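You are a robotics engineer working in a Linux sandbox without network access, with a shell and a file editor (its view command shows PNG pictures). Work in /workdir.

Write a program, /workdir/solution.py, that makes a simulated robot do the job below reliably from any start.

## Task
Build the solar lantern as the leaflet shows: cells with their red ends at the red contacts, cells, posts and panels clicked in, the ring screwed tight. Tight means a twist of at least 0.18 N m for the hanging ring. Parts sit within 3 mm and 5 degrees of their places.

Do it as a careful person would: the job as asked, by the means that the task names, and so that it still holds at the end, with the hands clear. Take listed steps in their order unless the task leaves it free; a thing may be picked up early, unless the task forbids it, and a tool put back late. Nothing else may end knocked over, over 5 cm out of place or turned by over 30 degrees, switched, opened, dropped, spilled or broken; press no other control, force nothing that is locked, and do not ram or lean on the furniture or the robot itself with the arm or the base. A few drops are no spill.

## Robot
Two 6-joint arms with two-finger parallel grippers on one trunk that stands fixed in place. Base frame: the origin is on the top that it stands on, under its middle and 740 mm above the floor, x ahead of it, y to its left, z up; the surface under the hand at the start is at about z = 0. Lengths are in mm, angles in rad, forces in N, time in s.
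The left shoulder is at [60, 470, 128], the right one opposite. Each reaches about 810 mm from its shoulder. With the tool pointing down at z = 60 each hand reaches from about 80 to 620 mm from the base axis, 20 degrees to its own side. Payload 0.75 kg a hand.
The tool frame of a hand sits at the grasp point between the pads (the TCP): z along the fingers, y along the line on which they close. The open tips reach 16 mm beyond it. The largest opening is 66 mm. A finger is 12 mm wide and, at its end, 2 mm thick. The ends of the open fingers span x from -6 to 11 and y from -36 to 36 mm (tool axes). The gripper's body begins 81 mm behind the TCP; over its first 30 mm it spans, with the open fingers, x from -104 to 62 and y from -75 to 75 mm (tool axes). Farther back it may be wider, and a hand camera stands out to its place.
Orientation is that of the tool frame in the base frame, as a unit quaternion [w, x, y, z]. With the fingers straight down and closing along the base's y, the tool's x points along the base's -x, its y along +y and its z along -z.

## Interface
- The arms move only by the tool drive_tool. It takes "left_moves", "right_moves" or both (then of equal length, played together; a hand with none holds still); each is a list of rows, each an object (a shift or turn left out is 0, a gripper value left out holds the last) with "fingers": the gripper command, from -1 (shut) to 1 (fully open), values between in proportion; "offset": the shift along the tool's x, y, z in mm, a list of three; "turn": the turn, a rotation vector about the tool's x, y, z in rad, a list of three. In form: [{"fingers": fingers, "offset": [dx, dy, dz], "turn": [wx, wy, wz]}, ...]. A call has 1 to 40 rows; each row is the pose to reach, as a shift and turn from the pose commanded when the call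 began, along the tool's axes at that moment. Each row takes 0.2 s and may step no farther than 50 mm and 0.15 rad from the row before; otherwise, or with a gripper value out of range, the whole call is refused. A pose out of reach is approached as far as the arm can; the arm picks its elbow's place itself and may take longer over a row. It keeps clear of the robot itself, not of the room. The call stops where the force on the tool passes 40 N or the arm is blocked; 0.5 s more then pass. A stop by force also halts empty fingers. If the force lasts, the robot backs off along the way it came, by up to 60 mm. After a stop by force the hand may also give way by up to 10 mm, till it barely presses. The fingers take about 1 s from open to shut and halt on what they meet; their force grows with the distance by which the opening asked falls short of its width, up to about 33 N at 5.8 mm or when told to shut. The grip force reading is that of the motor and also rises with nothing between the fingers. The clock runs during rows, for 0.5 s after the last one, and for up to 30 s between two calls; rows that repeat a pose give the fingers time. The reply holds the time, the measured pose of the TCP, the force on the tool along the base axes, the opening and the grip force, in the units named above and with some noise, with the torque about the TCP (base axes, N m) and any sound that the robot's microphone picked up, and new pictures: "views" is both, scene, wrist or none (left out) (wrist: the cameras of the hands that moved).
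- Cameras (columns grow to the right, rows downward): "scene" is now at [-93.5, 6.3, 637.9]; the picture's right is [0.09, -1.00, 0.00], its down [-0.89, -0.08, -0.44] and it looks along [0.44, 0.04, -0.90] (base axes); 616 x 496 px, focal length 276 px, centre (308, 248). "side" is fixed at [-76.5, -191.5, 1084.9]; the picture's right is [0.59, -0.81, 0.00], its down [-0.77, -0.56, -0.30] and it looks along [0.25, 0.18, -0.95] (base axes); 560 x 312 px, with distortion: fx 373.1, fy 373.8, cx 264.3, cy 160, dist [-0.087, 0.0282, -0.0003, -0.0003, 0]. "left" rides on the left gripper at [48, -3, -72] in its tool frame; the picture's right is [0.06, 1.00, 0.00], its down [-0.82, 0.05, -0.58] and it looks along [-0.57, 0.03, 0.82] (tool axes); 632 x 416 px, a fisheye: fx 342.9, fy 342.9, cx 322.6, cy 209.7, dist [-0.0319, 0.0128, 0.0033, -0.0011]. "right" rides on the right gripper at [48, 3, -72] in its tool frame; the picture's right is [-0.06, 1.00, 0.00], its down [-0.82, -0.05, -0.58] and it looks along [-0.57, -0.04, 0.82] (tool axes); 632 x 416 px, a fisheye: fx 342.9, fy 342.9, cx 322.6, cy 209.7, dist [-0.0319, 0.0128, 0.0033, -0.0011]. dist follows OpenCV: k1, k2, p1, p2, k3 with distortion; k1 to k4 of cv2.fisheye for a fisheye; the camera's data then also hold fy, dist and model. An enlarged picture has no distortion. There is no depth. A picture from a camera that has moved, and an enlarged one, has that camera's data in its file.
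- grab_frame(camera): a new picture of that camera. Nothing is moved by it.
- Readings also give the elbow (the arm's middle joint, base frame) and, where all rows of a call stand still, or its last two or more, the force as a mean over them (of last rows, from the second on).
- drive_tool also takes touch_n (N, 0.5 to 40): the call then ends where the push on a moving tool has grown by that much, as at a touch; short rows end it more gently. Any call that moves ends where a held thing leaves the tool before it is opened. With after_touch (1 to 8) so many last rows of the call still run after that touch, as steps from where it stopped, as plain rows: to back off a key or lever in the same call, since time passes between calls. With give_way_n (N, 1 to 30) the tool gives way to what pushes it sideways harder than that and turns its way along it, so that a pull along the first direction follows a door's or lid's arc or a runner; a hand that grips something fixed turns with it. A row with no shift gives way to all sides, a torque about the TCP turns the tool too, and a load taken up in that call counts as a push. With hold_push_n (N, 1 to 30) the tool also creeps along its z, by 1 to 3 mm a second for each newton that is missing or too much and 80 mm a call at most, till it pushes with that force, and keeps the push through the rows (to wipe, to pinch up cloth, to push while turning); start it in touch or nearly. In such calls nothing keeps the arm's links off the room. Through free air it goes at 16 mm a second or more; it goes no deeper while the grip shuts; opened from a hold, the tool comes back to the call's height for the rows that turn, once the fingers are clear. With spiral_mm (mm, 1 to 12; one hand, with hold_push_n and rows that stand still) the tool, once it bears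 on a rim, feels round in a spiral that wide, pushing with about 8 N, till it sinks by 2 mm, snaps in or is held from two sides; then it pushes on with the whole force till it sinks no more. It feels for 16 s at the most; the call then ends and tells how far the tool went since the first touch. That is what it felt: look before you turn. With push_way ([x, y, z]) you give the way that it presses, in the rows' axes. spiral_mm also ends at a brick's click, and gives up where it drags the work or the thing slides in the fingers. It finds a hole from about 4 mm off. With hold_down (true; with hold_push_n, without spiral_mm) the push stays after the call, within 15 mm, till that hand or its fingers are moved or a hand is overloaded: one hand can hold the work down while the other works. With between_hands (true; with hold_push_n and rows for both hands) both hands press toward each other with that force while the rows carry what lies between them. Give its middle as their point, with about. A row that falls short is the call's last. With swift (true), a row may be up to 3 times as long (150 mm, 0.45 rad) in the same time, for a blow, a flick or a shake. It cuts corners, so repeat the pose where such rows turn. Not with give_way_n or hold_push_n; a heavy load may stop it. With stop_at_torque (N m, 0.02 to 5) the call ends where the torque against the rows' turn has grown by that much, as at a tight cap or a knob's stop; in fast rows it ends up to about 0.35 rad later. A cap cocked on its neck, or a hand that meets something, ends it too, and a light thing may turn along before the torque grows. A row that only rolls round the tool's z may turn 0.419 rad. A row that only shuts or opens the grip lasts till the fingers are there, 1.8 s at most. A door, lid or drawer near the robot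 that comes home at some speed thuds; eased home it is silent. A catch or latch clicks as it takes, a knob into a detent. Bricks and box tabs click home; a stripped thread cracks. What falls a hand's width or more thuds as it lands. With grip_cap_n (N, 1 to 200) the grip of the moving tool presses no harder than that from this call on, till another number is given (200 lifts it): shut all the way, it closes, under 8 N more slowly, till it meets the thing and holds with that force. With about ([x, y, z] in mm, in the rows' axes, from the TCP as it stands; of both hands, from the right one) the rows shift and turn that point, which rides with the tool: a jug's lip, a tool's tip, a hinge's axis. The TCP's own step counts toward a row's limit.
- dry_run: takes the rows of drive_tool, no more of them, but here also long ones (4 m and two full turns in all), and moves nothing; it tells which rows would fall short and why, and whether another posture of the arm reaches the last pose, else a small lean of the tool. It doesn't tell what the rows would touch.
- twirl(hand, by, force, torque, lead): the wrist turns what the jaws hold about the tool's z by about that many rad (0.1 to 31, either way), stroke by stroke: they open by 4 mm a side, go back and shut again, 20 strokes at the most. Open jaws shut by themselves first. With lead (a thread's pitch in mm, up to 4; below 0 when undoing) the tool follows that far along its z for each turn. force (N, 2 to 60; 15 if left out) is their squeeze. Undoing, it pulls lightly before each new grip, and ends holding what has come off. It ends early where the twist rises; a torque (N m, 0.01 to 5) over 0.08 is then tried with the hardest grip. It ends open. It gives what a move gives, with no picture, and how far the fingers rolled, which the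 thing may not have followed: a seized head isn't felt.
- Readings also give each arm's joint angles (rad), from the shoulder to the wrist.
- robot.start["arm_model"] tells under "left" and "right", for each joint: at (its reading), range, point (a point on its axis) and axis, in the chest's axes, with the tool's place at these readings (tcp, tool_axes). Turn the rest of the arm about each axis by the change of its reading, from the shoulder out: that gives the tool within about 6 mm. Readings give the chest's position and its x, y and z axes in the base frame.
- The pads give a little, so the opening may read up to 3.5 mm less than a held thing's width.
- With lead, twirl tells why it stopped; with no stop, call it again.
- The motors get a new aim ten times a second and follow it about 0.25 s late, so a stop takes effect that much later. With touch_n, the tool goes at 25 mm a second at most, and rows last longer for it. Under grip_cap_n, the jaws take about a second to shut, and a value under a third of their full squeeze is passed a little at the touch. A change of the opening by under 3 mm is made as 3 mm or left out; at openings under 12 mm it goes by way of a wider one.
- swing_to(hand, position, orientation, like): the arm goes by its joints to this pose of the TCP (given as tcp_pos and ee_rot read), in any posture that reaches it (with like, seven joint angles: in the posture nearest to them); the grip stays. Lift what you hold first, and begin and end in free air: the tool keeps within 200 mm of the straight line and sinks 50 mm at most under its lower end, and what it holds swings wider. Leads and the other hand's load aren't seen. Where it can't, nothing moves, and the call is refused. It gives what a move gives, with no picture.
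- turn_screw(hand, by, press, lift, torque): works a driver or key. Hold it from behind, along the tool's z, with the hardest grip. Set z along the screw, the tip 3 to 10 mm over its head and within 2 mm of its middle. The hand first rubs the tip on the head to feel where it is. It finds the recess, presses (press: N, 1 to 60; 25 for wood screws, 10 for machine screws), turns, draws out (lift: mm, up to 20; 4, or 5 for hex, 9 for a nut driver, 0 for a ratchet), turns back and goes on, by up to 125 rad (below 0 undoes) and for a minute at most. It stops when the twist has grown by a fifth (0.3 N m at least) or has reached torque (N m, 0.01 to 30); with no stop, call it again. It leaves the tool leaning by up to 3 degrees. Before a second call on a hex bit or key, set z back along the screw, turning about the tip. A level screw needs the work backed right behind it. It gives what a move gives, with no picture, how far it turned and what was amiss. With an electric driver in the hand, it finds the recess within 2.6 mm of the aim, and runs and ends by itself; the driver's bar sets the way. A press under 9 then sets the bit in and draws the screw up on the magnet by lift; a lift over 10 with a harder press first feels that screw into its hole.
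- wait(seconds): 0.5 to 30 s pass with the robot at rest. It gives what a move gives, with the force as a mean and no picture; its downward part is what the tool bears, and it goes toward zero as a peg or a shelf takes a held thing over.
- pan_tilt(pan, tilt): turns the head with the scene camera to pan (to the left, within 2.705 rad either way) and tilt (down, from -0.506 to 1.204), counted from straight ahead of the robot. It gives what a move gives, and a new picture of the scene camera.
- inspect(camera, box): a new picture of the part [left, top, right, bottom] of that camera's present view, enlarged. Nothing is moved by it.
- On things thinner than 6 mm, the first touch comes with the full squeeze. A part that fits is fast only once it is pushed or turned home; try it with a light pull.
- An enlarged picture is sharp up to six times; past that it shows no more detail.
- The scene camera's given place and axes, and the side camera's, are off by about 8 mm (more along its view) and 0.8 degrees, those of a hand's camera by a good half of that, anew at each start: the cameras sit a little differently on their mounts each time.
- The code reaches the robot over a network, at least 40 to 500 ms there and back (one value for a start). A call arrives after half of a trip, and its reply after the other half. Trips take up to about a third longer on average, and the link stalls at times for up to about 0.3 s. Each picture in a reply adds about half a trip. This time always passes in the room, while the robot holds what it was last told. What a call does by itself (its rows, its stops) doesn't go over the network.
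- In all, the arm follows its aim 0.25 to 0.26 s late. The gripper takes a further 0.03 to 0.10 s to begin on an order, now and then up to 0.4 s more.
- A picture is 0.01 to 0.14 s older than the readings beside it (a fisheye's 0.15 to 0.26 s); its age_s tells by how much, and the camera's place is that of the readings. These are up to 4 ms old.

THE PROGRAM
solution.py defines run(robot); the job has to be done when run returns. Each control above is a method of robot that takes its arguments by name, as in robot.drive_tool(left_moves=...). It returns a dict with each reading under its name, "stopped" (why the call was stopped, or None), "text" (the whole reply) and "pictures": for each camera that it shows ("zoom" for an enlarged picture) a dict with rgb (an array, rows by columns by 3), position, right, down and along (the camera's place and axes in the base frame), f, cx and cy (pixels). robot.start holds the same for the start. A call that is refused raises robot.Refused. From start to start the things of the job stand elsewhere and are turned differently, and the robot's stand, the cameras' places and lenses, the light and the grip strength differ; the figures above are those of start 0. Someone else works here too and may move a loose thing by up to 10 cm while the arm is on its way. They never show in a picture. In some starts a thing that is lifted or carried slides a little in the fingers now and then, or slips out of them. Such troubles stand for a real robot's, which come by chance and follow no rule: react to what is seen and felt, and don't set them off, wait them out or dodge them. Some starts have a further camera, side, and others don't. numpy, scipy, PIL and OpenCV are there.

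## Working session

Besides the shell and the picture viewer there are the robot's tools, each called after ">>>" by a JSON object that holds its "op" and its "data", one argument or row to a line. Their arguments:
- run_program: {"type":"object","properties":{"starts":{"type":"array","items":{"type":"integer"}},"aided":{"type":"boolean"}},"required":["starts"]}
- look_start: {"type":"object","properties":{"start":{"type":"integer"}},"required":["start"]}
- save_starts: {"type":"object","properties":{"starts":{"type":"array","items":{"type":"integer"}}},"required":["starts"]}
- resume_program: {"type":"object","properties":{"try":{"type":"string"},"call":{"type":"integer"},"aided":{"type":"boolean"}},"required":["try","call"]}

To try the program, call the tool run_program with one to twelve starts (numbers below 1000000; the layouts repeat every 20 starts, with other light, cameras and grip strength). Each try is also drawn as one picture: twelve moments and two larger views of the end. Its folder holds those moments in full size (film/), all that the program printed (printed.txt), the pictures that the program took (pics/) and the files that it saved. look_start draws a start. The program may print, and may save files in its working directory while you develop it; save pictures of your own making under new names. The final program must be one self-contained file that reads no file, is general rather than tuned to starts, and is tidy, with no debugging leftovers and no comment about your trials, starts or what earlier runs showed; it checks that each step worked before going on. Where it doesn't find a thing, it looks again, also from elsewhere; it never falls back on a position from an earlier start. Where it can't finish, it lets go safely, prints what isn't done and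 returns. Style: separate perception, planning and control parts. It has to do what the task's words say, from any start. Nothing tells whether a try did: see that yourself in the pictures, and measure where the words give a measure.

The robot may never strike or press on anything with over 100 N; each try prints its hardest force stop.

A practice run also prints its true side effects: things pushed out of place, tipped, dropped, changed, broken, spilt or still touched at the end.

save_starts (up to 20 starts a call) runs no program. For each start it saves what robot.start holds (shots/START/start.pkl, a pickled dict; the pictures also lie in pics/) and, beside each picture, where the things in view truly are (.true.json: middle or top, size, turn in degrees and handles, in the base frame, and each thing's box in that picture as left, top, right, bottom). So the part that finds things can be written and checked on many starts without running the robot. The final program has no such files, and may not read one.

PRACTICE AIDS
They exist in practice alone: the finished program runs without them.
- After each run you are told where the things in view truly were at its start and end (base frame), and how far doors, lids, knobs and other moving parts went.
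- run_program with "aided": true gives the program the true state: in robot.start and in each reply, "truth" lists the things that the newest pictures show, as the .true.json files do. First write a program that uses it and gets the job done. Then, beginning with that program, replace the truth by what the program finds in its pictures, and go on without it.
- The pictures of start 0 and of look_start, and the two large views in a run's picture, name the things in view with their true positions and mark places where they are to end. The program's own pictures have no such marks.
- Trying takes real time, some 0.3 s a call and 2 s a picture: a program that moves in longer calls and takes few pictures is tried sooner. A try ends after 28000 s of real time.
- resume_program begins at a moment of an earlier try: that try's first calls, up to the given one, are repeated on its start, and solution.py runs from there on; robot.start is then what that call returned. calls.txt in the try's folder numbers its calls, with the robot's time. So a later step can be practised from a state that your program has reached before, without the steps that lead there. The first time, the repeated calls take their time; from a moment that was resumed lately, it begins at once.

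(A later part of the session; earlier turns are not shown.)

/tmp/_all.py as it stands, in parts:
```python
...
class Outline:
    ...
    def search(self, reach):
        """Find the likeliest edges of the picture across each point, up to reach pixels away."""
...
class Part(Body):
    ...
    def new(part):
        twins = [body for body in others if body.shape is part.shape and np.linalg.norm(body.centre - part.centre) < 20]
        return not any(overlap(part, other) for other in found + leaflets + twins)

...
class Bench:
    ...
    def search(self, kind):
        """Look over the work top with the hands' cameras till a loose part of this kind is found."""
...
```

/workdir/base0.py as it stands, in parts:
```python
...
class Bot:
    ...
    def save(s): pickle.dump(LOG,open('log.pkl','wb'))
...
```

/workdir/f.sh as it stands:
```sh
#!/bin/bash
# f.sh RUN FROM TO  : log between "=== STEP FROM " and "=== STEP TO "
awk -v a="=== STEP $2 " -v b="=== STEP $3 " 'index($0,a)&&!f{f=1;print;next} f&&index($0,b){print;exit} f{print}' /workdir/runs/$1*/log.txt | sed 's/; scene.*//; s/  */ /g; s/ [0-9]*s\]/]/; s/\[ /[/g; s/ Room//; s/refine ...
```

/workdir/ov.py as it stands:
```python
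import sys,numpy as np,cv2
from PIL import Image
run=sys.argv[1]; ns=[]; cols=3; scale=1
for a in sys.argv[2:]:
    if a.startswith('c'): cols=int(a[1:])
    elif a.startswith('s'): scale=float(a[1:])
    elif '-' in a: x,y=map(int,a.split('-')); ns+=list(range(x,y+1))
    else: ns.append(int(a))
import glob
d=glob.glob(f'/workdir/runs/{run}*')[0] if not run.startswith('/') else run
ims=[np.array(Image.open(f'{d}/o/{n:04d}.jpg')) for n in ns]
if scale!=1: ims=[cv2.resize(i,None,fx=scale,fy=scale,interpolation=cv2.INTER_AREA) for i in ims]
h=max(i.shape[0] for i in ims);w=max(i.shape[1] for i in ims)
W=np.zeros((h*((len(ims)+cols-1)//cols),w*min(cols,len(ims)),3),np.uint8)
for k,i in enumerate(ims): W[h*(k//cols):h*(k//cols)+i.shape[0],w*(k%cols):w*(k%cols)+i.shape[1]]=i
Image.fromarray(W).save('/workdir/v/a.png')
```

```bash
cd /workdir && python3 ov.py 044_start73 209 211 215 216 c2 s0.95; W=150 ./f.sh 044_start73 10r1 10r6 "confirm\|withdraw\|travel\|> \|R .*deck\|3.50 miss\| 7 miss\|-4.50 miss\|slide (17[34]" | cut -c1-150 | sed 's/dip ([^)]*)/dip/' | head -60
```

```text
[646] === STEP 10r1 call 646
[647] < resting_place (90.0,-80.0,0.0 y73.1 l0.0) 
[649] < slide (89.9,-80.4,88.7 y73.1 l172.2) 5.00 miss [0.02 0.78 1.58][-0.09 -0.07 -0.33] F[0.2 6.8 4.9] w1.8 load(133.6,-83.6,4.3 y179.2 l0.2)
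[651] < slide (89.9,-80.4,85.7 y73.1 l172.2) miss [-0.01 -0.33 0.58][-0.16 -0.03 0.03] F[-1.1 5.5 0.7] w7.6 load(134.8,-83.4,0.3 y179.5 l0.2)
[653] < slide (89.8,-80.7,101.2 y73.1 l172.1) miss [0.07 -0.48 2.27][-0.31 0.01 0.06] F[0.4 1.7 -5. ] w1.8 load(135.6,-83.2,17.0 y179.6 l0.4)
[656] === STEP 10 call 656 real 946 setbacks 1
[660] R [224] wide pane 0.76/179 ; pinch 0.0 0.0 -0.0 |-0.2 0.0 -0.1
[660] R [225] wide pane 0.78/179 ; pinch -0.0 -0.0 -0.0 |0.0 -0.0 -0.0
[672] < dip -7 miss [-1.06 -0.06 -2.37]  F[-3.5 7.3 4. ] w1.8 load(-0.0,-36.3,121.6 y180.0 l0.7)
[673] < enter False 
[676] R [230] wide pane 0.79/186 ; pinch -0.0 -0.0 -0.0 |-0.0 0.0 -0.0
[676] R [231] wide pane 0.78/184 ; pinch -0.0 -0.0 -0.0 |0.0 -0.0 -0.0
[681] < slide (171.3,34.6,221.9 y73.3 l170.8) miss [-0.04 0.96 -0.2 ][-0.05 -0.17 0.07] F[4.5 -11.5 2.8] w1.8 load(-0.9,-36.8,134.8 y-179.9 l1.5)
[688] < dip -7 miss [-0.92 -0.19 -2.46]  F[-2.6 8.2 3.7] w1.8 load(0.5,-37.7,121.5 y179.9 l0.1)
[689] < slide (171.3,32.3,226.4 y73.4 l171.9) miss [-0.77 -0.09 -0.1 ][0.12 0.24 -0.02] F[-2.5 10. -5.4] w1.8 load(0.7,-38.8,138.9 y179.9 l0.4)
[689] < enter False 
[692] R [236] wide pane 0.77/184 ; pinch 0.0 -0.0 -0.0 |-0.0 0.0 -0.0
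[692] R [237] wide pane 0.79/184 ; pinch -0.0 -0.0 -0.0 |0.0 0.0 -0.0
[697] < slide (172.1,35.9,222.6 y73.3 l170.8) miss [-0.42 -0.19 1.39][0.03 -0.06 -0.02] F[3.1 -10.6 4.1] w1.8 load(-0.8,-36.6,136.4 y180.0 l1.4)
[698] < slide (172.1,35.9,222.6 y73.3 l170.8) miss [-0.19 -0.59 -0.31][-0.11 -0.08 -0.07] F[0.9 -7.3 3.7] w1.8 load(-0.2,-36.1,134.7 y179.9 l1.5)
[704] < enter True 
[705] < slide (172.7,32.6,199.8 y73.4 l172.0) miss [-1.31 -2.03 6.33][-1.01 -0.1 0.11] F[1.4 -8.7 11. ] w1.8 load(3.6,-36.1,118.3 y-179.9 l1.0)
[705] ! lower the wide pane sticks
[705] ! insert the wide pane sticks
[705] ! install the wide pane sticks
[705] === STEP 10r2 call 705
[706] < slide (171.4,30.6,216.1 y73.4 l171.0) miss [0.24 0.02 1.27][-0.05 -0.08 0.23] F[-1.6 7.2 -4.3] w1.8 load(3.5,-35.8,129.6 y-179.7 l1.1)
[708] === STEP 10 call 708 real 1008 setbacks 2
[712] R [243] wide pane 0.81/188 ; pinch -0.0 -0.0 -0.0 |0.0 0.0 -0.0
[712] R [244] wide pane 0.98/198 ; pinch -0.0 -0.1 0.0 |-0.1 0.0 -0.2
[717] < slide (172.7,35.1,225.1 y73.0 l170.3) miss [0.49 0.03 -0.26][0.18 0.06 0.09] F[4. -10.4 2.8] w1.8 load(0.2,-35.5,134.8 y-179.9 l1.2)
[723] < enter True 
[725] CALL drive_tool None ['heard: pop']
[726] ! lower the wide pane sticks
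[726] ! insert the wide pane sticks
[726] ! install the wide pane sticks
[726] === STEP 10r3 call 726
[727] CALL drive_tool None ['heard: pop']
[727] < slide (164.5,17.3,218.3 y72.0 l166.2) miss [-0.87 0.32 1.49][-0.36 0. -0.38] F[0.2 0.2 -5.1] w1.8 load(28.5,-37.5,133.2 y178.3 l6.6)
[727] < resting_place (90.0,-80.0,0.0 y71.9 l0.0) 
[729] < slide (89.9,-80.2,89.2 y71.9 l172.1) 5.00 miss [0.26 -0.63 -0.23][0.16 0.09 0.15] F[-0.1 -8.7 9.5] w1.8 load(134.5,-83.1,2.0 y178.5 l0.1)
[732] < slide (90.1,-80.0,100.7 y72.0 l172.3) miss [0.18 -0.88 2.07][-0.27 0.01 0.05] F[-1.3 0.2 -4.5] w1.8 load(134.7,-82.9,16.3 y178.4 l0.4)
[735] === STEP 10 call 735 real 1055 setbacks 3
[739] R [250] wide pane 0.71/174 ; pinch -0.0 0.2 -0.0 |0.1 -0.0 -0.2
[739] R [251] wide pane 0.71/186 ; pinch -0.0 -0.0 -0.0 |0.2 -0.0 0.1
[744] < slide (176.0,44.1,218.9 y72.9 l171.7) miss [0.4 -1.31 -1.16][0.1 -0.04 -0.12] F[1.9 -12.3 4.4] w1.8 load(0.3,-34.3,133.8 y179.9 l1.3)
[745] < slide (176.0,44.1,218.9 y72.9 l171.7) miss [-1.24 2.74 -1.11][0.47 0.21 0.03] F[1.7 -3.5 -0.2] w1.8 load(-3.5,-37.5,133.8 y-180.0 l0.9)
[746] < slide (176.0,44.1,218.9 y72.9 l171.7) miss [0.09 -0.83 -0.95][-0.07 0.04 0.09] F[-2.6 9.8 -3. ] w1.8 load(0.2,-34.7,134.1 y-179.9 l1.5)
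[752] < enter True 
[753] ! lower the wide pane sticks
[753] ! insert the wide pane sticks
[753] ! install the wide pane sticks
[753] === STEP 10r4 call 753
[754] < slide (175.1,39.8,212.5 y73.3 l171.9) miss [0.13 0.11 1. ][-0.04 -0.02 -0.12] F[-2. 5.4 -5.3] w1.8 load(2.8,-34.3,129.4 y-179.8 l1.2)
[756] === STEP 10 call 756 real 1082 setbacks 4
[760] R [257] wide pane 0.70/176 ; pinch -0.0 0.0 -0.0 |0.2 -0.0 -0.1
[760] R [258] wide pane 0.81/207 ; pinch 0.0 -0.1 -0.0 |0.1 -0.0 0.0
[765] < slide (175.0,52.4,210.7 y72.9 l171.9) miss [0.26 0.04 1.27][-0.04 0.24 -0.04] F[3.6 -9.2 2.3] w1.8 load(0.0,-37.4,136.3 y180.0 l1.4)
[766] < slide (175.0,52.4,210.7 y72.9 l171.9) miss [0.29 -0.05 -1.66][-0.09 0.12 0.06] F[1.9 -7.7 3.5] w1.8 load(0.1,-37.2,133.4 y-179.9 l1.5)
[767] < slide (175.0,52.4,210.7 y72.9 l171.9) miss [0.47 -0.15 1.63][-0.11 0.12 0.1 ] F[-0.5 6.1 -4.4] w1.8 load(0.2,-37.0,136.7 y-179.9 l1.5)
```

View /workdir/v/a.png

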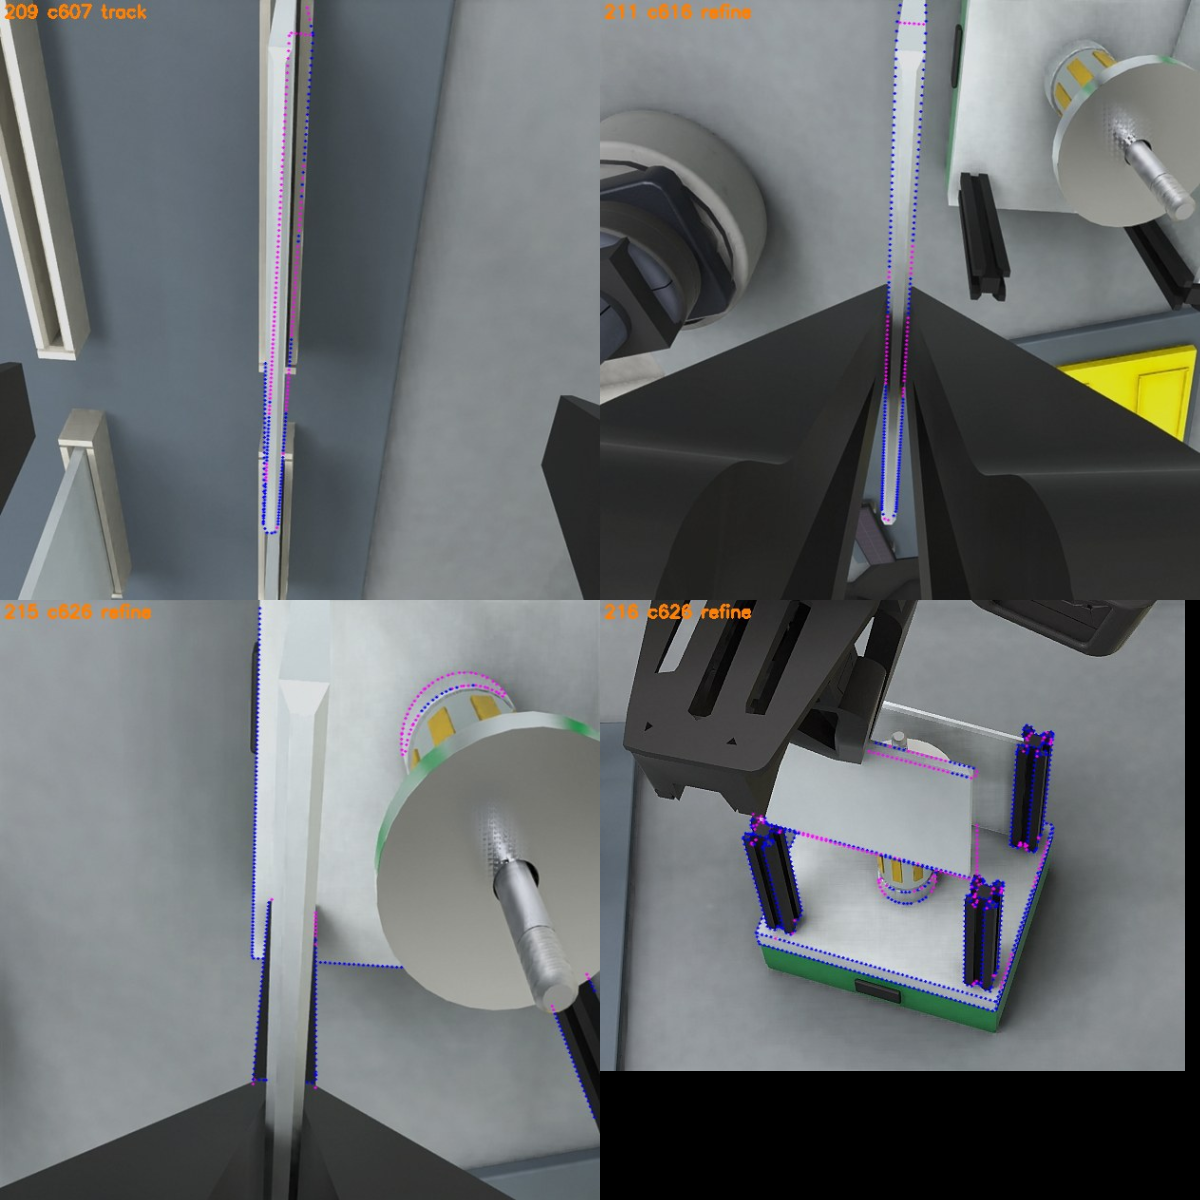

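```bash
cd /workdir && W=170 ./f.sh 044_start73 10r2 10r3 "confirm\|withdraw\|> " | sed 's/, post.*wide/ wide/' | tail -22; python3 ov.py 044_start73 212 244 246 248 c2 s0.95
```

```text
[706] < slide (171.4,30.6,216.1 y73.4 l171.0) miss [0.24 0.02 1.27][-0.05 -0.08 0.23] F[-1.6 7.2 -4.3] w1.8 load(3.5,-35.8,129.6 y-179.7 l1.1)
[707] < travel (340.0,423.0,240.0 y170.5 l180.0) miss [-0.87 -0.72 -0.25][0.06 0.02 0.06] F[4.8 -2.2 3.8] w1.8
[708] === STEP 10 call 708 real 1008 setbacks 2
[709] < travel (172.4,33.7,226.9 y73.2 l171.9) miss [-1.18 -1.93 -0.36][0.02 -0.04 -0.05] F[2.8 -10.8 3.7] w1.8 load(2.0,-36.5,138.6 y180.0 l0.0)
[712] R [243] wide pane 0.81/188 ; pinch -0.0 -0.0 -0.0 |0.0 0.0 -0.0
[712] R [244] wide pane 0.98/198 ; pinch -0.0 -0.1 0.0 |-0.1 0.0 -0.2
[713] < travel (172.8,34.5,229.3 y73.0 l171.5) miss [0.78 1.14 0.45][-0.13 -0.08 -0.07] F[-3.8 10. -4.8] w1.8 load(-1.3,-35.4,139.4 y179.9 l0.2)
[716] R [245, 246] deck 0.83/378 wide pane 0.20/34 ; base 0.4 0.8 -0.4 |-0.0 0.1 0.2
[717] < slide (172.7,35.1,225.1 y73.0 l170.3) miss [0.49 0.03 -0.26][0.18 0.06 0.09] F[4. -10.4 2.8] w1.8 load(0.2,-35.5,134.8 y-179.9 l1.2)
[718] < dip (173.4,33.0,214.1 y73.2 l171.5) 7 miss [0.09 -0.12 7.82]  F[-1. 0.8 1.9] w1.8 load(0.7,-35.7,131.8 y-179.9 l1.1)
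[721] R [247, 248] deck 0.81/374 wide pane 0.22/38 ; base 0.2 -0.4 -0.0 |-0.0 0.1 -0.0
[722] < dip (173.0,32.8,214.4 y73.2 l171.5) 3.50 miss [0.47 -0.18 3.51]  F[-0.5 -0.7 3. ] w1.8 load(0.6,-35.3,127.5 y179.9 l0.7)
[723] < dip (173.0,32.8,214.4 y73.2 l171.5) -4.50 miss [-1. 1.04 -6.46]  F[-1.5 6.6 -1.9] w1.8 load(-0.1,-37.1,117.5 y180.0 l0.9)
[723] < enter True 
[724] < slide (173.0,33.6,202.4 y73.2 l171.5) miss [0.09 0.14 4.13][-0.36 -0.13 0.1 ] F[3.6 -9.4 5.5] w1.8 load(0.2,-35.7,116.1 y-179.9 l0.4)
[725] CALL drive_tool None ['heard: pop']
[725] < slide (173.0,33.6,179.4 y73.2 l171.5) miss [-2.18 -3.48 5.89][-1.34 -0.21 -0.18] F[-0.6 -3.5 9.9] w1.8 load(5.8,-36.2,94.9 y179.8 l1.4)
[726] < slide (173.0,33.6,139.4 y73.2 l171.5) miss [-8.52 -16.34 28.91][-5.59 -0.47 -0.77] F[-2.4 -11.8 24.5] w1.8 load(26.2,-36.4,78.2 y179.1 l5.6)
[726] ! lower the wide pane sticks
[726] ! insert the wide pane sticks
[726] ! install the wide pane sticks
[726] === STEP 10r3 call 726
```

View /workdir/v/a.png

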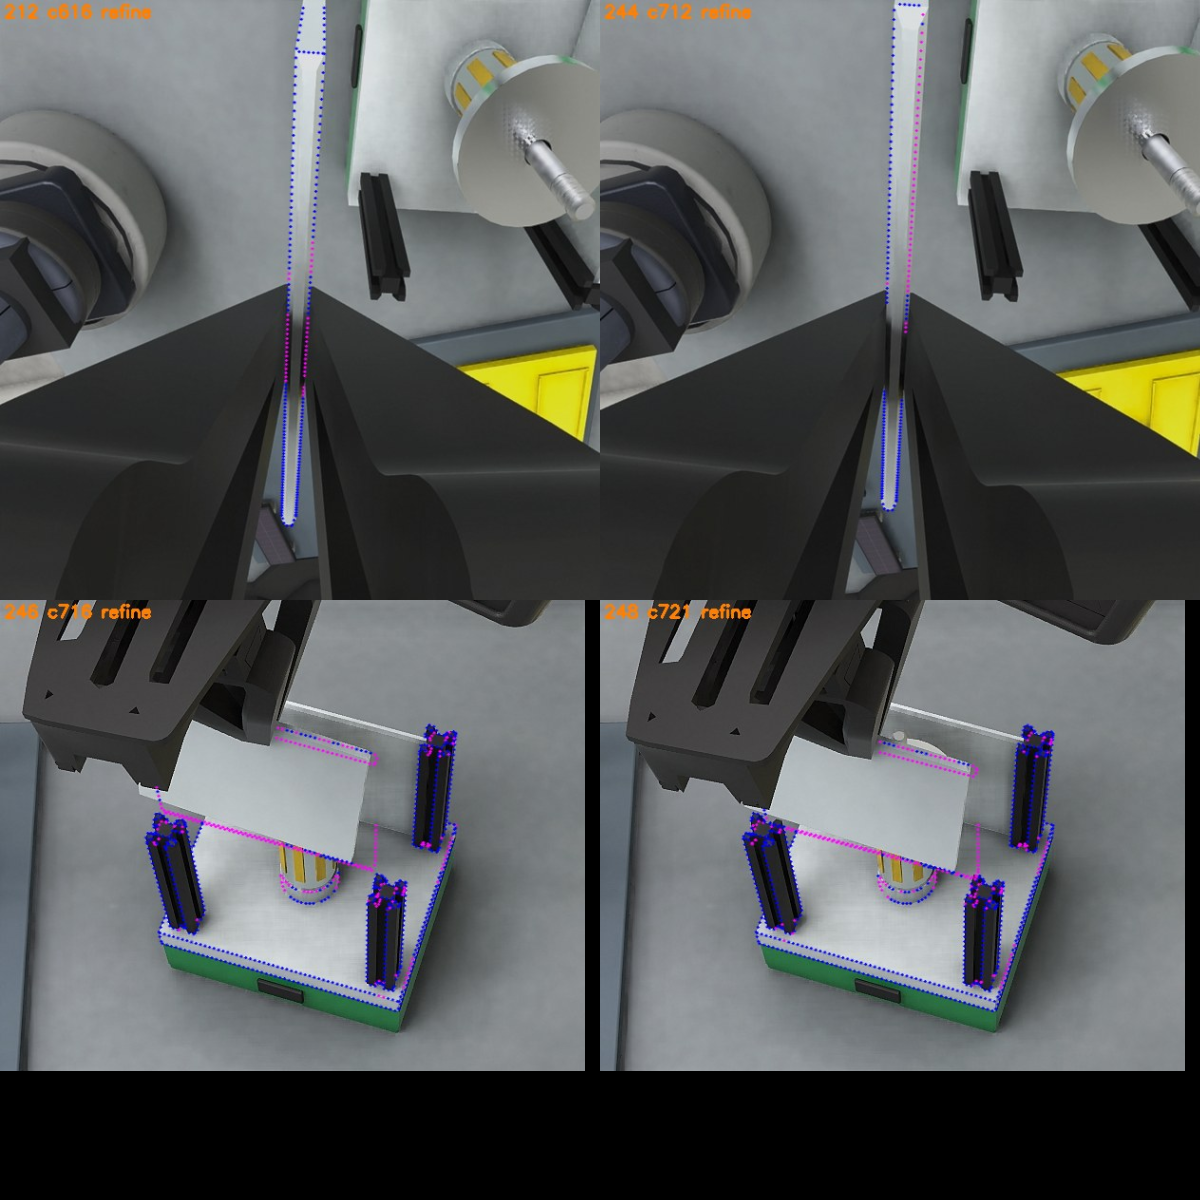

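```bash
cd /workdir && cat > t_c.py <<'E'
import glob,re,collections
R=collections.defaultdict(list)
for f in sorted(glob.glob('runs/04[0-4]_start*/log.txt')):
    step=None; last=None; pend=None
    for l in open(f):
        m=re.search(r'=== STEP (\d+) ',l)
        if m: step=int(m[1])
        m=re.search(r'refine \[(\d+), (\d+)\] deck.*pane ([\d.]+)/(\d+) ;',l)
        if m: last=(float(m[3]),int(m[4]),m[2])
        if step in (9,10,11,12):
            if '< enter False' in l: R[step,'F'].append((f[5:16],)+last)
            if '< enter True' in l: pend=last
            if '! lower' in l and pend: R[step,'S'].append((f[5:16],)+pend); pend=None
            if '< lower True' in l and pend: R[step,'ok'].append((f[5:16],)+pend); pend=None
for k in sorted(R):
    v=R[k]
    if k[1]=='ok': print(k,len(v),' '.join(f'{int(100*x[1])}' for x in sorted(v,key=lambda x:x[1])), 'n',sorted(x[2] for x in v)[::8])
    else: print(k,len(v),' '.join(f'{x[0][:3]}_{x[0][9:]}:{int(100*x[1])}/{x[2]}#{x[3]}' for x in v))
E
python3 t_c.py
```

```text
Traceback (most recent call last):
  File "/workdir/t_c.py", line 11, in <module>
    if '< enter False' in l: R[step,'F'].append((f[5:16],)+last)
                                                ~~~~~~~~~~^~~~~
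TypeError: can only concatenate tuple (not "NoneType") to tuple
```

```bash
cd /workdir && sed -i 's/step=None; last=None/step=None; last=(0,0,0)/' t_c.py && python3 t_c.py
```

```text
(9, 'F') 1 044_77:50/92#264
(9, 'S') 1 043_63:51/86#180
(9, 'ok') 22 0 0 0 0 0 44 49 51 54 55 70 72 79 80 81 81 81 82 83 84 90 92 n [0, 90, 133]
(10, 'F') 22 040_53:0/0#0 040_53:0/0#0 040_53:0/0#0 040_53:0/0#0 040_53:0/0#0 040_53:0/0#0 040_53:0/0#0 040_53:0/0#0 043_64:47/76#192 043_64:43/72#198 043_67:18/34#239 043_67:14/25#245 043_67:16/28#251 044_73:51/88#216 044_73:47/77#229 044_73:52/87#235 044_73:10/19#262 044_73:9/17#268 044_77:50/89#280 044_78:0/0#0 044_78:0/0#0 044_78:0/0#0
(10, 'S') 7 043_64:49/81#204 044_73:43/75#222 044_73:45/73#241 044_73:22/38#248 044_73:32/57#255 044_73:16/26#274 044_73:23/38#281
(10, 'ok') 21 0 0 0 0 0 42 45 46 48 49 52 54 56 56 57 57 65 67 67 70 74 n [0, 79, 115]
(11, 'F') 1 043_67:82/67#268
(11, 'ok') 21 0 0 0 0 0 18 63 68 71 72 72 73 74 74 75 76 77 78 81 86 91 n [0, 45, 77]
(12, 'ok') 20 0 0 0 0 0 64 68 69 70 76 80 86 87 91 91 94 94 95 96 96 n [0, 78, 83]
```

```bash
cd /workdir && cat >> t_c.py <<'E'
from PIL import Image
import numpy as np
sel=[x for x in R[10,'ok']+R[9,'ok'] if 0.3<x[1]<0.56][:9]+[R[10,'F'][8],R[10,'F'][10],R[9,'F'][0]]
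W=Image.new('RGB',(400*3,330*4))
for i,x in enumerate(sel):
    im=Image.open(f'runs/{x[0]}/o/{int(x[3]):04d}.jpg'); w,h=im.size
    W.paste(im.crop((w//2-215,h//2-180,w//2+185,h//2+150)),(400*(i%3),330*(i//3)))
W.save('v/a.png'); print(sel)
E
python3 t_c.py | tail -1
```

```text
[('043_start65', 0.48, 76, '182'), ('043_start66', 0.46, 77, '192'), ('043_start67', 0.54, 97, '258'), ('043_start68', 0.49, 80, '220'), ('043_start72', 0.42, 79, '186'), ('044_start73', 0.45, 78, '310'), ('044_start76', 0.52, 84, '224'), ('043_start65', 0.51, 91, '172'), ('043_start66', 0.55, 82, '182'), ('043_start64', 0.47, 76, '192'), ('043_start67', 0.18, 34, '239'), ('044_start77', 0.5, 92, '264')]
```

View /workdir/v/a.png

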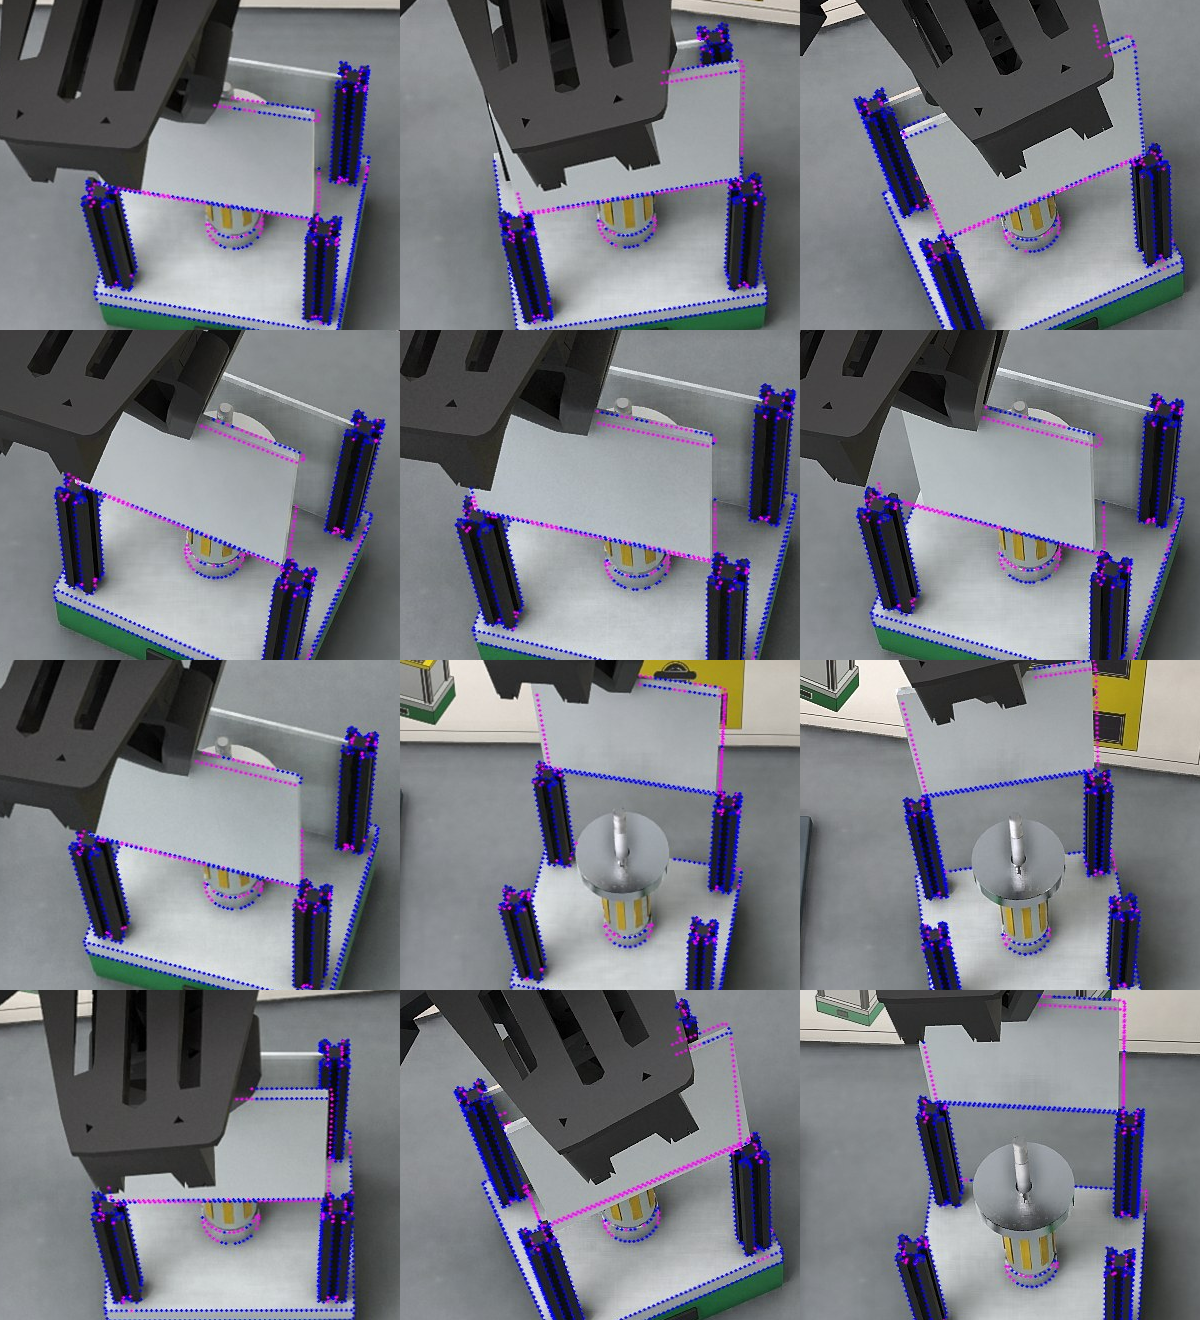

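```bash
cd /workdir && python3 - <<'E'
from PIL import Image
W=Image.new('RGB',(1200,1000))
for i,n in enumerate((216,229,235,241)):
    im=Image.open(f'runs/044_start73/o/{n:04d}.jpg'); w,h=im.size
    W.paste(im.crop((140,100,440,350)).resize((600,500),Image.BICUBIC),(600*(i%2),500*(i//2)))
W.save('v/a.png')
E
```

```text
(no output)
```

View /workdir/v/a.png

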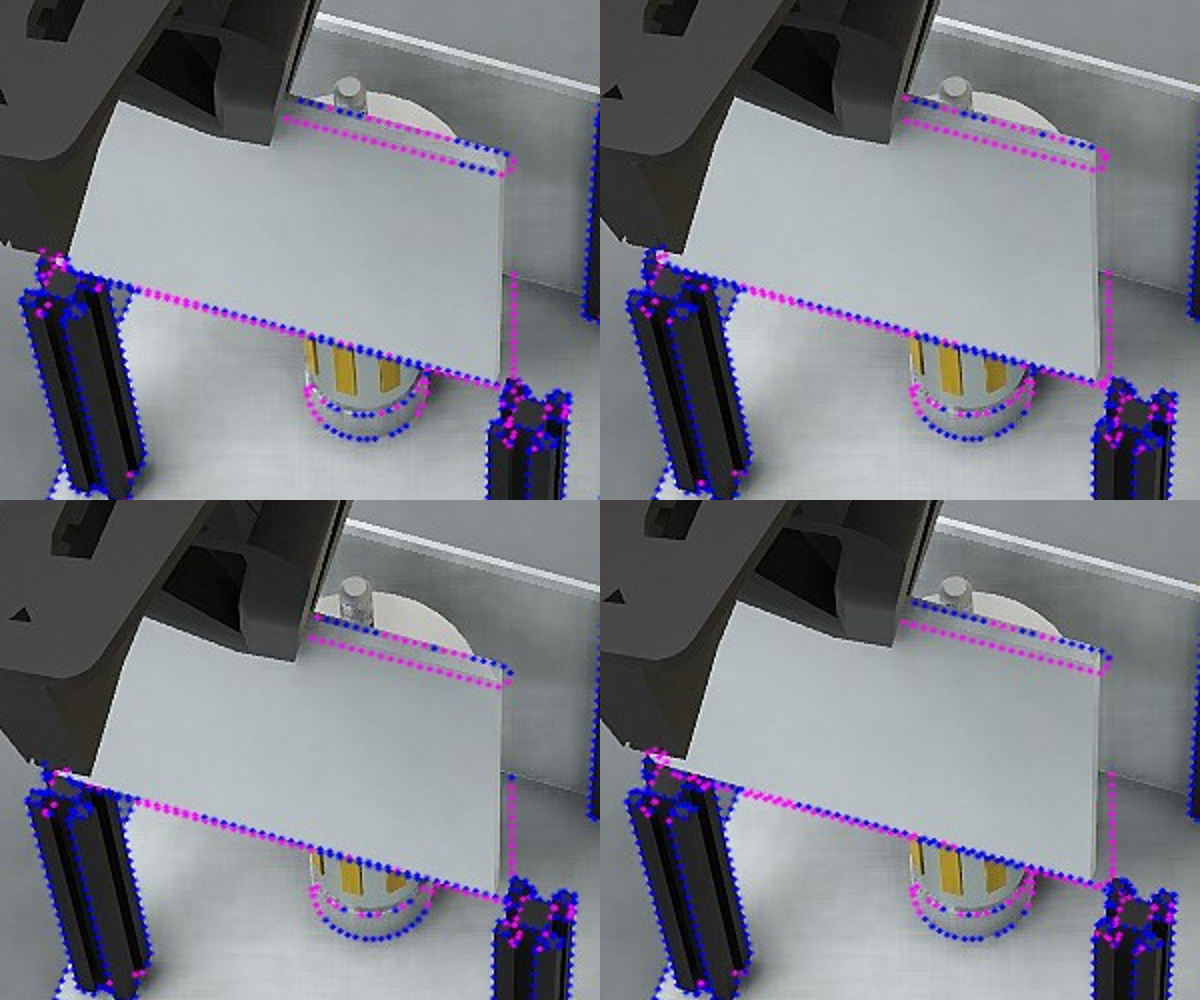

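```bash
cd /workdir && grep -h -A3 "\] *cal \[" runs/044_start73/log.txt | cut -c1-900; for s in 73 74 76 77 78 79 80 83 84; do echo -n "$s: "; grep -h "track wide pane" runs/044_start$s/log.txt | head -2 | sed 's/.*\] //' | tr '\n' '#' | cut -c1-260; echo; done
```

```text
[89 158s] cal [0.78 0.61 1.34 1.48 0.96 0.78 0.89 1.05 1.05 1.54 0.62 0.46 0.78 0.5  0.55 0.43 0.75 0.76 0.86 0.43]
[89 158s] truth: deck [-0.56 -0.12  0.02] y0.1; roof [-0.64 -0.25  2.27] y0.1; base [-0.18 -0.26  1.  ] y-0.2; narrow pane [ 1.18  1.25 -0.48] y-0.3; narrow pane [ 0.57  0.89 -0.48] y-0.1; wide pane [ 0.81  1.79 -0.62] y-0.5; wide pane [-0.31  0.71 -0.58] y-0.2; seal [-0.53 -0.52 -0.07] y-0.5; cell [-0.49  0.7   0.01] y-0.2; cell [-0.84  0.97 -0.03] y-0.4; post [-0.46  0.82  0.36] y0.8; mirror cone [-0.69 -0.43  0.02] y-0.5; post [-0.2   0.62  0.41] y-2.6; post [0.09 0.91 0.33] y0.8; LED column [-0.69 -0.35 -0.18] y-1.1; post [-0.42  0.96  0.38] y-0.1
[89 158s] === STEP 0 call 89 real 297 setbacks 0
[89 158s] > install cell (0.0,21.0,14.6 y0.0 l0.0)
73: 0.67/163 0.97/130 | 0.80/225 0.18/23 | 0.57/134 0.99/131 | 0.83/234 0.25/34  => -0.9 1.7 0.3 |-0.1 -0.0 0.2#0.73/208 0.97/125 | 0.98/275 0.18/23 | 0.27/77 0.97/126 | 0.95/266 0.28/36  => -2.0 7.1 0.4 |3.0 0.9 -1.4#

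74: 
76: 1.00/222 0.98/116  => -1.2 -0.4 0.5 |-1.4 -0.3 0.2#0.99/274 0.96/112  => -2.2 2.0 0.3 |0.2 -0.1 0.3#

77: 0.95/259 0.98/126  => -0.5 -1.3 0.2 |-0.5 -0.0 0.1#0.93/250 0.98/124  => -2.0 -0.2 0.4 |0.4 -0.1 0.5#

78: 0.98/248 0.96/129  => -1.3 2.2 0.4 |-0.4 -0.2 0.5#0.98/284 0.99/136  => -0.4 0.7 0.5 |-1.4 -0.4 0.1#

79: 0.98/283 0.97/133  => -0.8 0.9 0.5 |-0.8 -0.1 0.4#0.99/248 0.94/124  => -1.4 2.7 0.4 |0.2 -0.0 0.2#

80: 0.92/248 1.00/127 | 0.92/248 1.00/127 | 0.92/250 0.99/126 | 0.82/202 1.00/125  => 0.5 0.8 -0.0 |2.0 -0.0 0.2#0.99/214 0.98/120  => -0.4 2.1 -0.0 |0.6 -0.0 0.4#

83: 0.96/249 0.98/137  => -0.3 -2.3 0.0 |-2.2 -0.1 0.3#0.99/250 0.99/134  => -1.2 1.5 0.2 |1.2 0.0 0.2#

84: 0.88/236 0.98/157 | 0.89/237 0.99/157 | 0.97/273 0.99/157 | 0.88/238 0.98/157  => -0.8 -2.3 0.0 |-0.7 0.0 0.3#0.86/230 0.87/132 | 0.92/242 0.72/112 | 0.52/131 0.94/138 | 0.93/244 0.91/142 WIDE => -2.0 0.6 -0.1 |1.8 -0.1 0.4#
```

```bash
cd /workdir && cat > t_c.py <<'E'
import glob,re,collections
R=collections.defaultdict(list)
for f in sorted(glob.glob('runs/0[34]*_start*/log.txt'))[-70:]:
    step=None; ds=[]; pend=None
    for l in open(f):
        m=re.search(r'=== STEP (\d+) ',l)
        if m: step=int(m[1])
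        if step in (9,10,11,12):
            if '> enter' in l: ds=[]
            m=re.search(r'< dip .*\) (-4.50|-7) miss.*load\([^,]*,[^,]*,([\d.]+)',l)
            if m: ds.append(round(124-float(m[2]),1))
            if '< enter False' in l: R['F'].append(ds)
            if '< enter True' in l: pend=ds
            if '! lower' in l and pend: R['S'].append(pend); pend=None
            if '< lower True' in l and pend: R['ok'].append(pend); pend=None
for k in R: print(k,len(R[k]),' '.join('/'.join(map(str,d)) for d in sorted(R[k],key=lambda d:d[-1])[:60]))
E
python3 t_c.py
```

```text
Traceback (most recent call last):
  File "/workdir/t_c.py", line 16, in <module>
    for k in R: print(k,len(R[k]),' '.join('/'.join(map(str,d)) for d in sorted(R[k],key=lambda d:d[-1])[:60]))
                                                                         ~~~~~~^^^^^^^^^^^^^^^^^^^^^^^^^
  File "/workdir/t_c.py", line 16, in <lambda>
    for k in R: print(k,len(R[k]),' '.join('/'.join(map(str,d)) for d in sorted(R[k],key=lambda d:d[-1])[:60]))
                                                                                                  ~^^^^
IndexError: list index out of range
```

```bash
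cd /workdir && sed -i 's/sorted(R\[k\],key/sorted(filter(None,R[k]),key/' t_c.py && python3 t_c.py
```

```text
F 75 
```

```bash
cd /workdir && sed -i 's/(-4.50|-7) miss/(-4.50|-7) +miss/' t_c.py && python3 t_c.py
```

```text
F 75 -2.0/-2.4 -1.9/-2.0 -1.6/-1.9 -1.5/-1.4 -1.5/-1.3 -1.1/-1.1 -0.8/-0.8 0.3/0.0 0.0/0.0 -0.1/0.0 0.1/0.1 0.2/0.2 0.0/1.0 0.8/1.1 1.1/1.1 1.2/1.2 1.1/1.2 1.1/1.2 1.0/1.2 0.9/1.4 1.5/1.5 1.4/1.6 1.5/1.6 1.6/1.7 1.5/1.7 1.6/1.8 1.6/2.0 -0.6/2.0 1.9/2.2 2.0/2.4 1.4/2.4 2.2/2.5 2.1/2.5 2.1/2.6 2.8/2.8
ok 158 2.8 2.9 2.9 2.9 2.9 2.9 2.9 3.0 3.1 3.1 3.1 3.1 3.1 3.2 3.2 3.3 3.3 3.4 3.4 3.4 3.4 3.4 3.4 3.5 3.5 3.7 3.7 3.7 3.7 3.7 3.7 3.8 3.8 3.8 3.8 3.8 3.8 3.9 2.7/3.9 3.9 3.9 3.9 3.9 1.4/4.0 4.0 4.0 4.0 4.0 4.1 4.1 4.1 4.1 4.1 4.1 4.1 4.1 4.2 4.2 4.2 4.2
S 14 2.9 2.6/3.0 3.0 3.2 3.2 3.5 3.7 3.9 4.3 4.6 0.6/4.6 4.9 5.4 6.5
```

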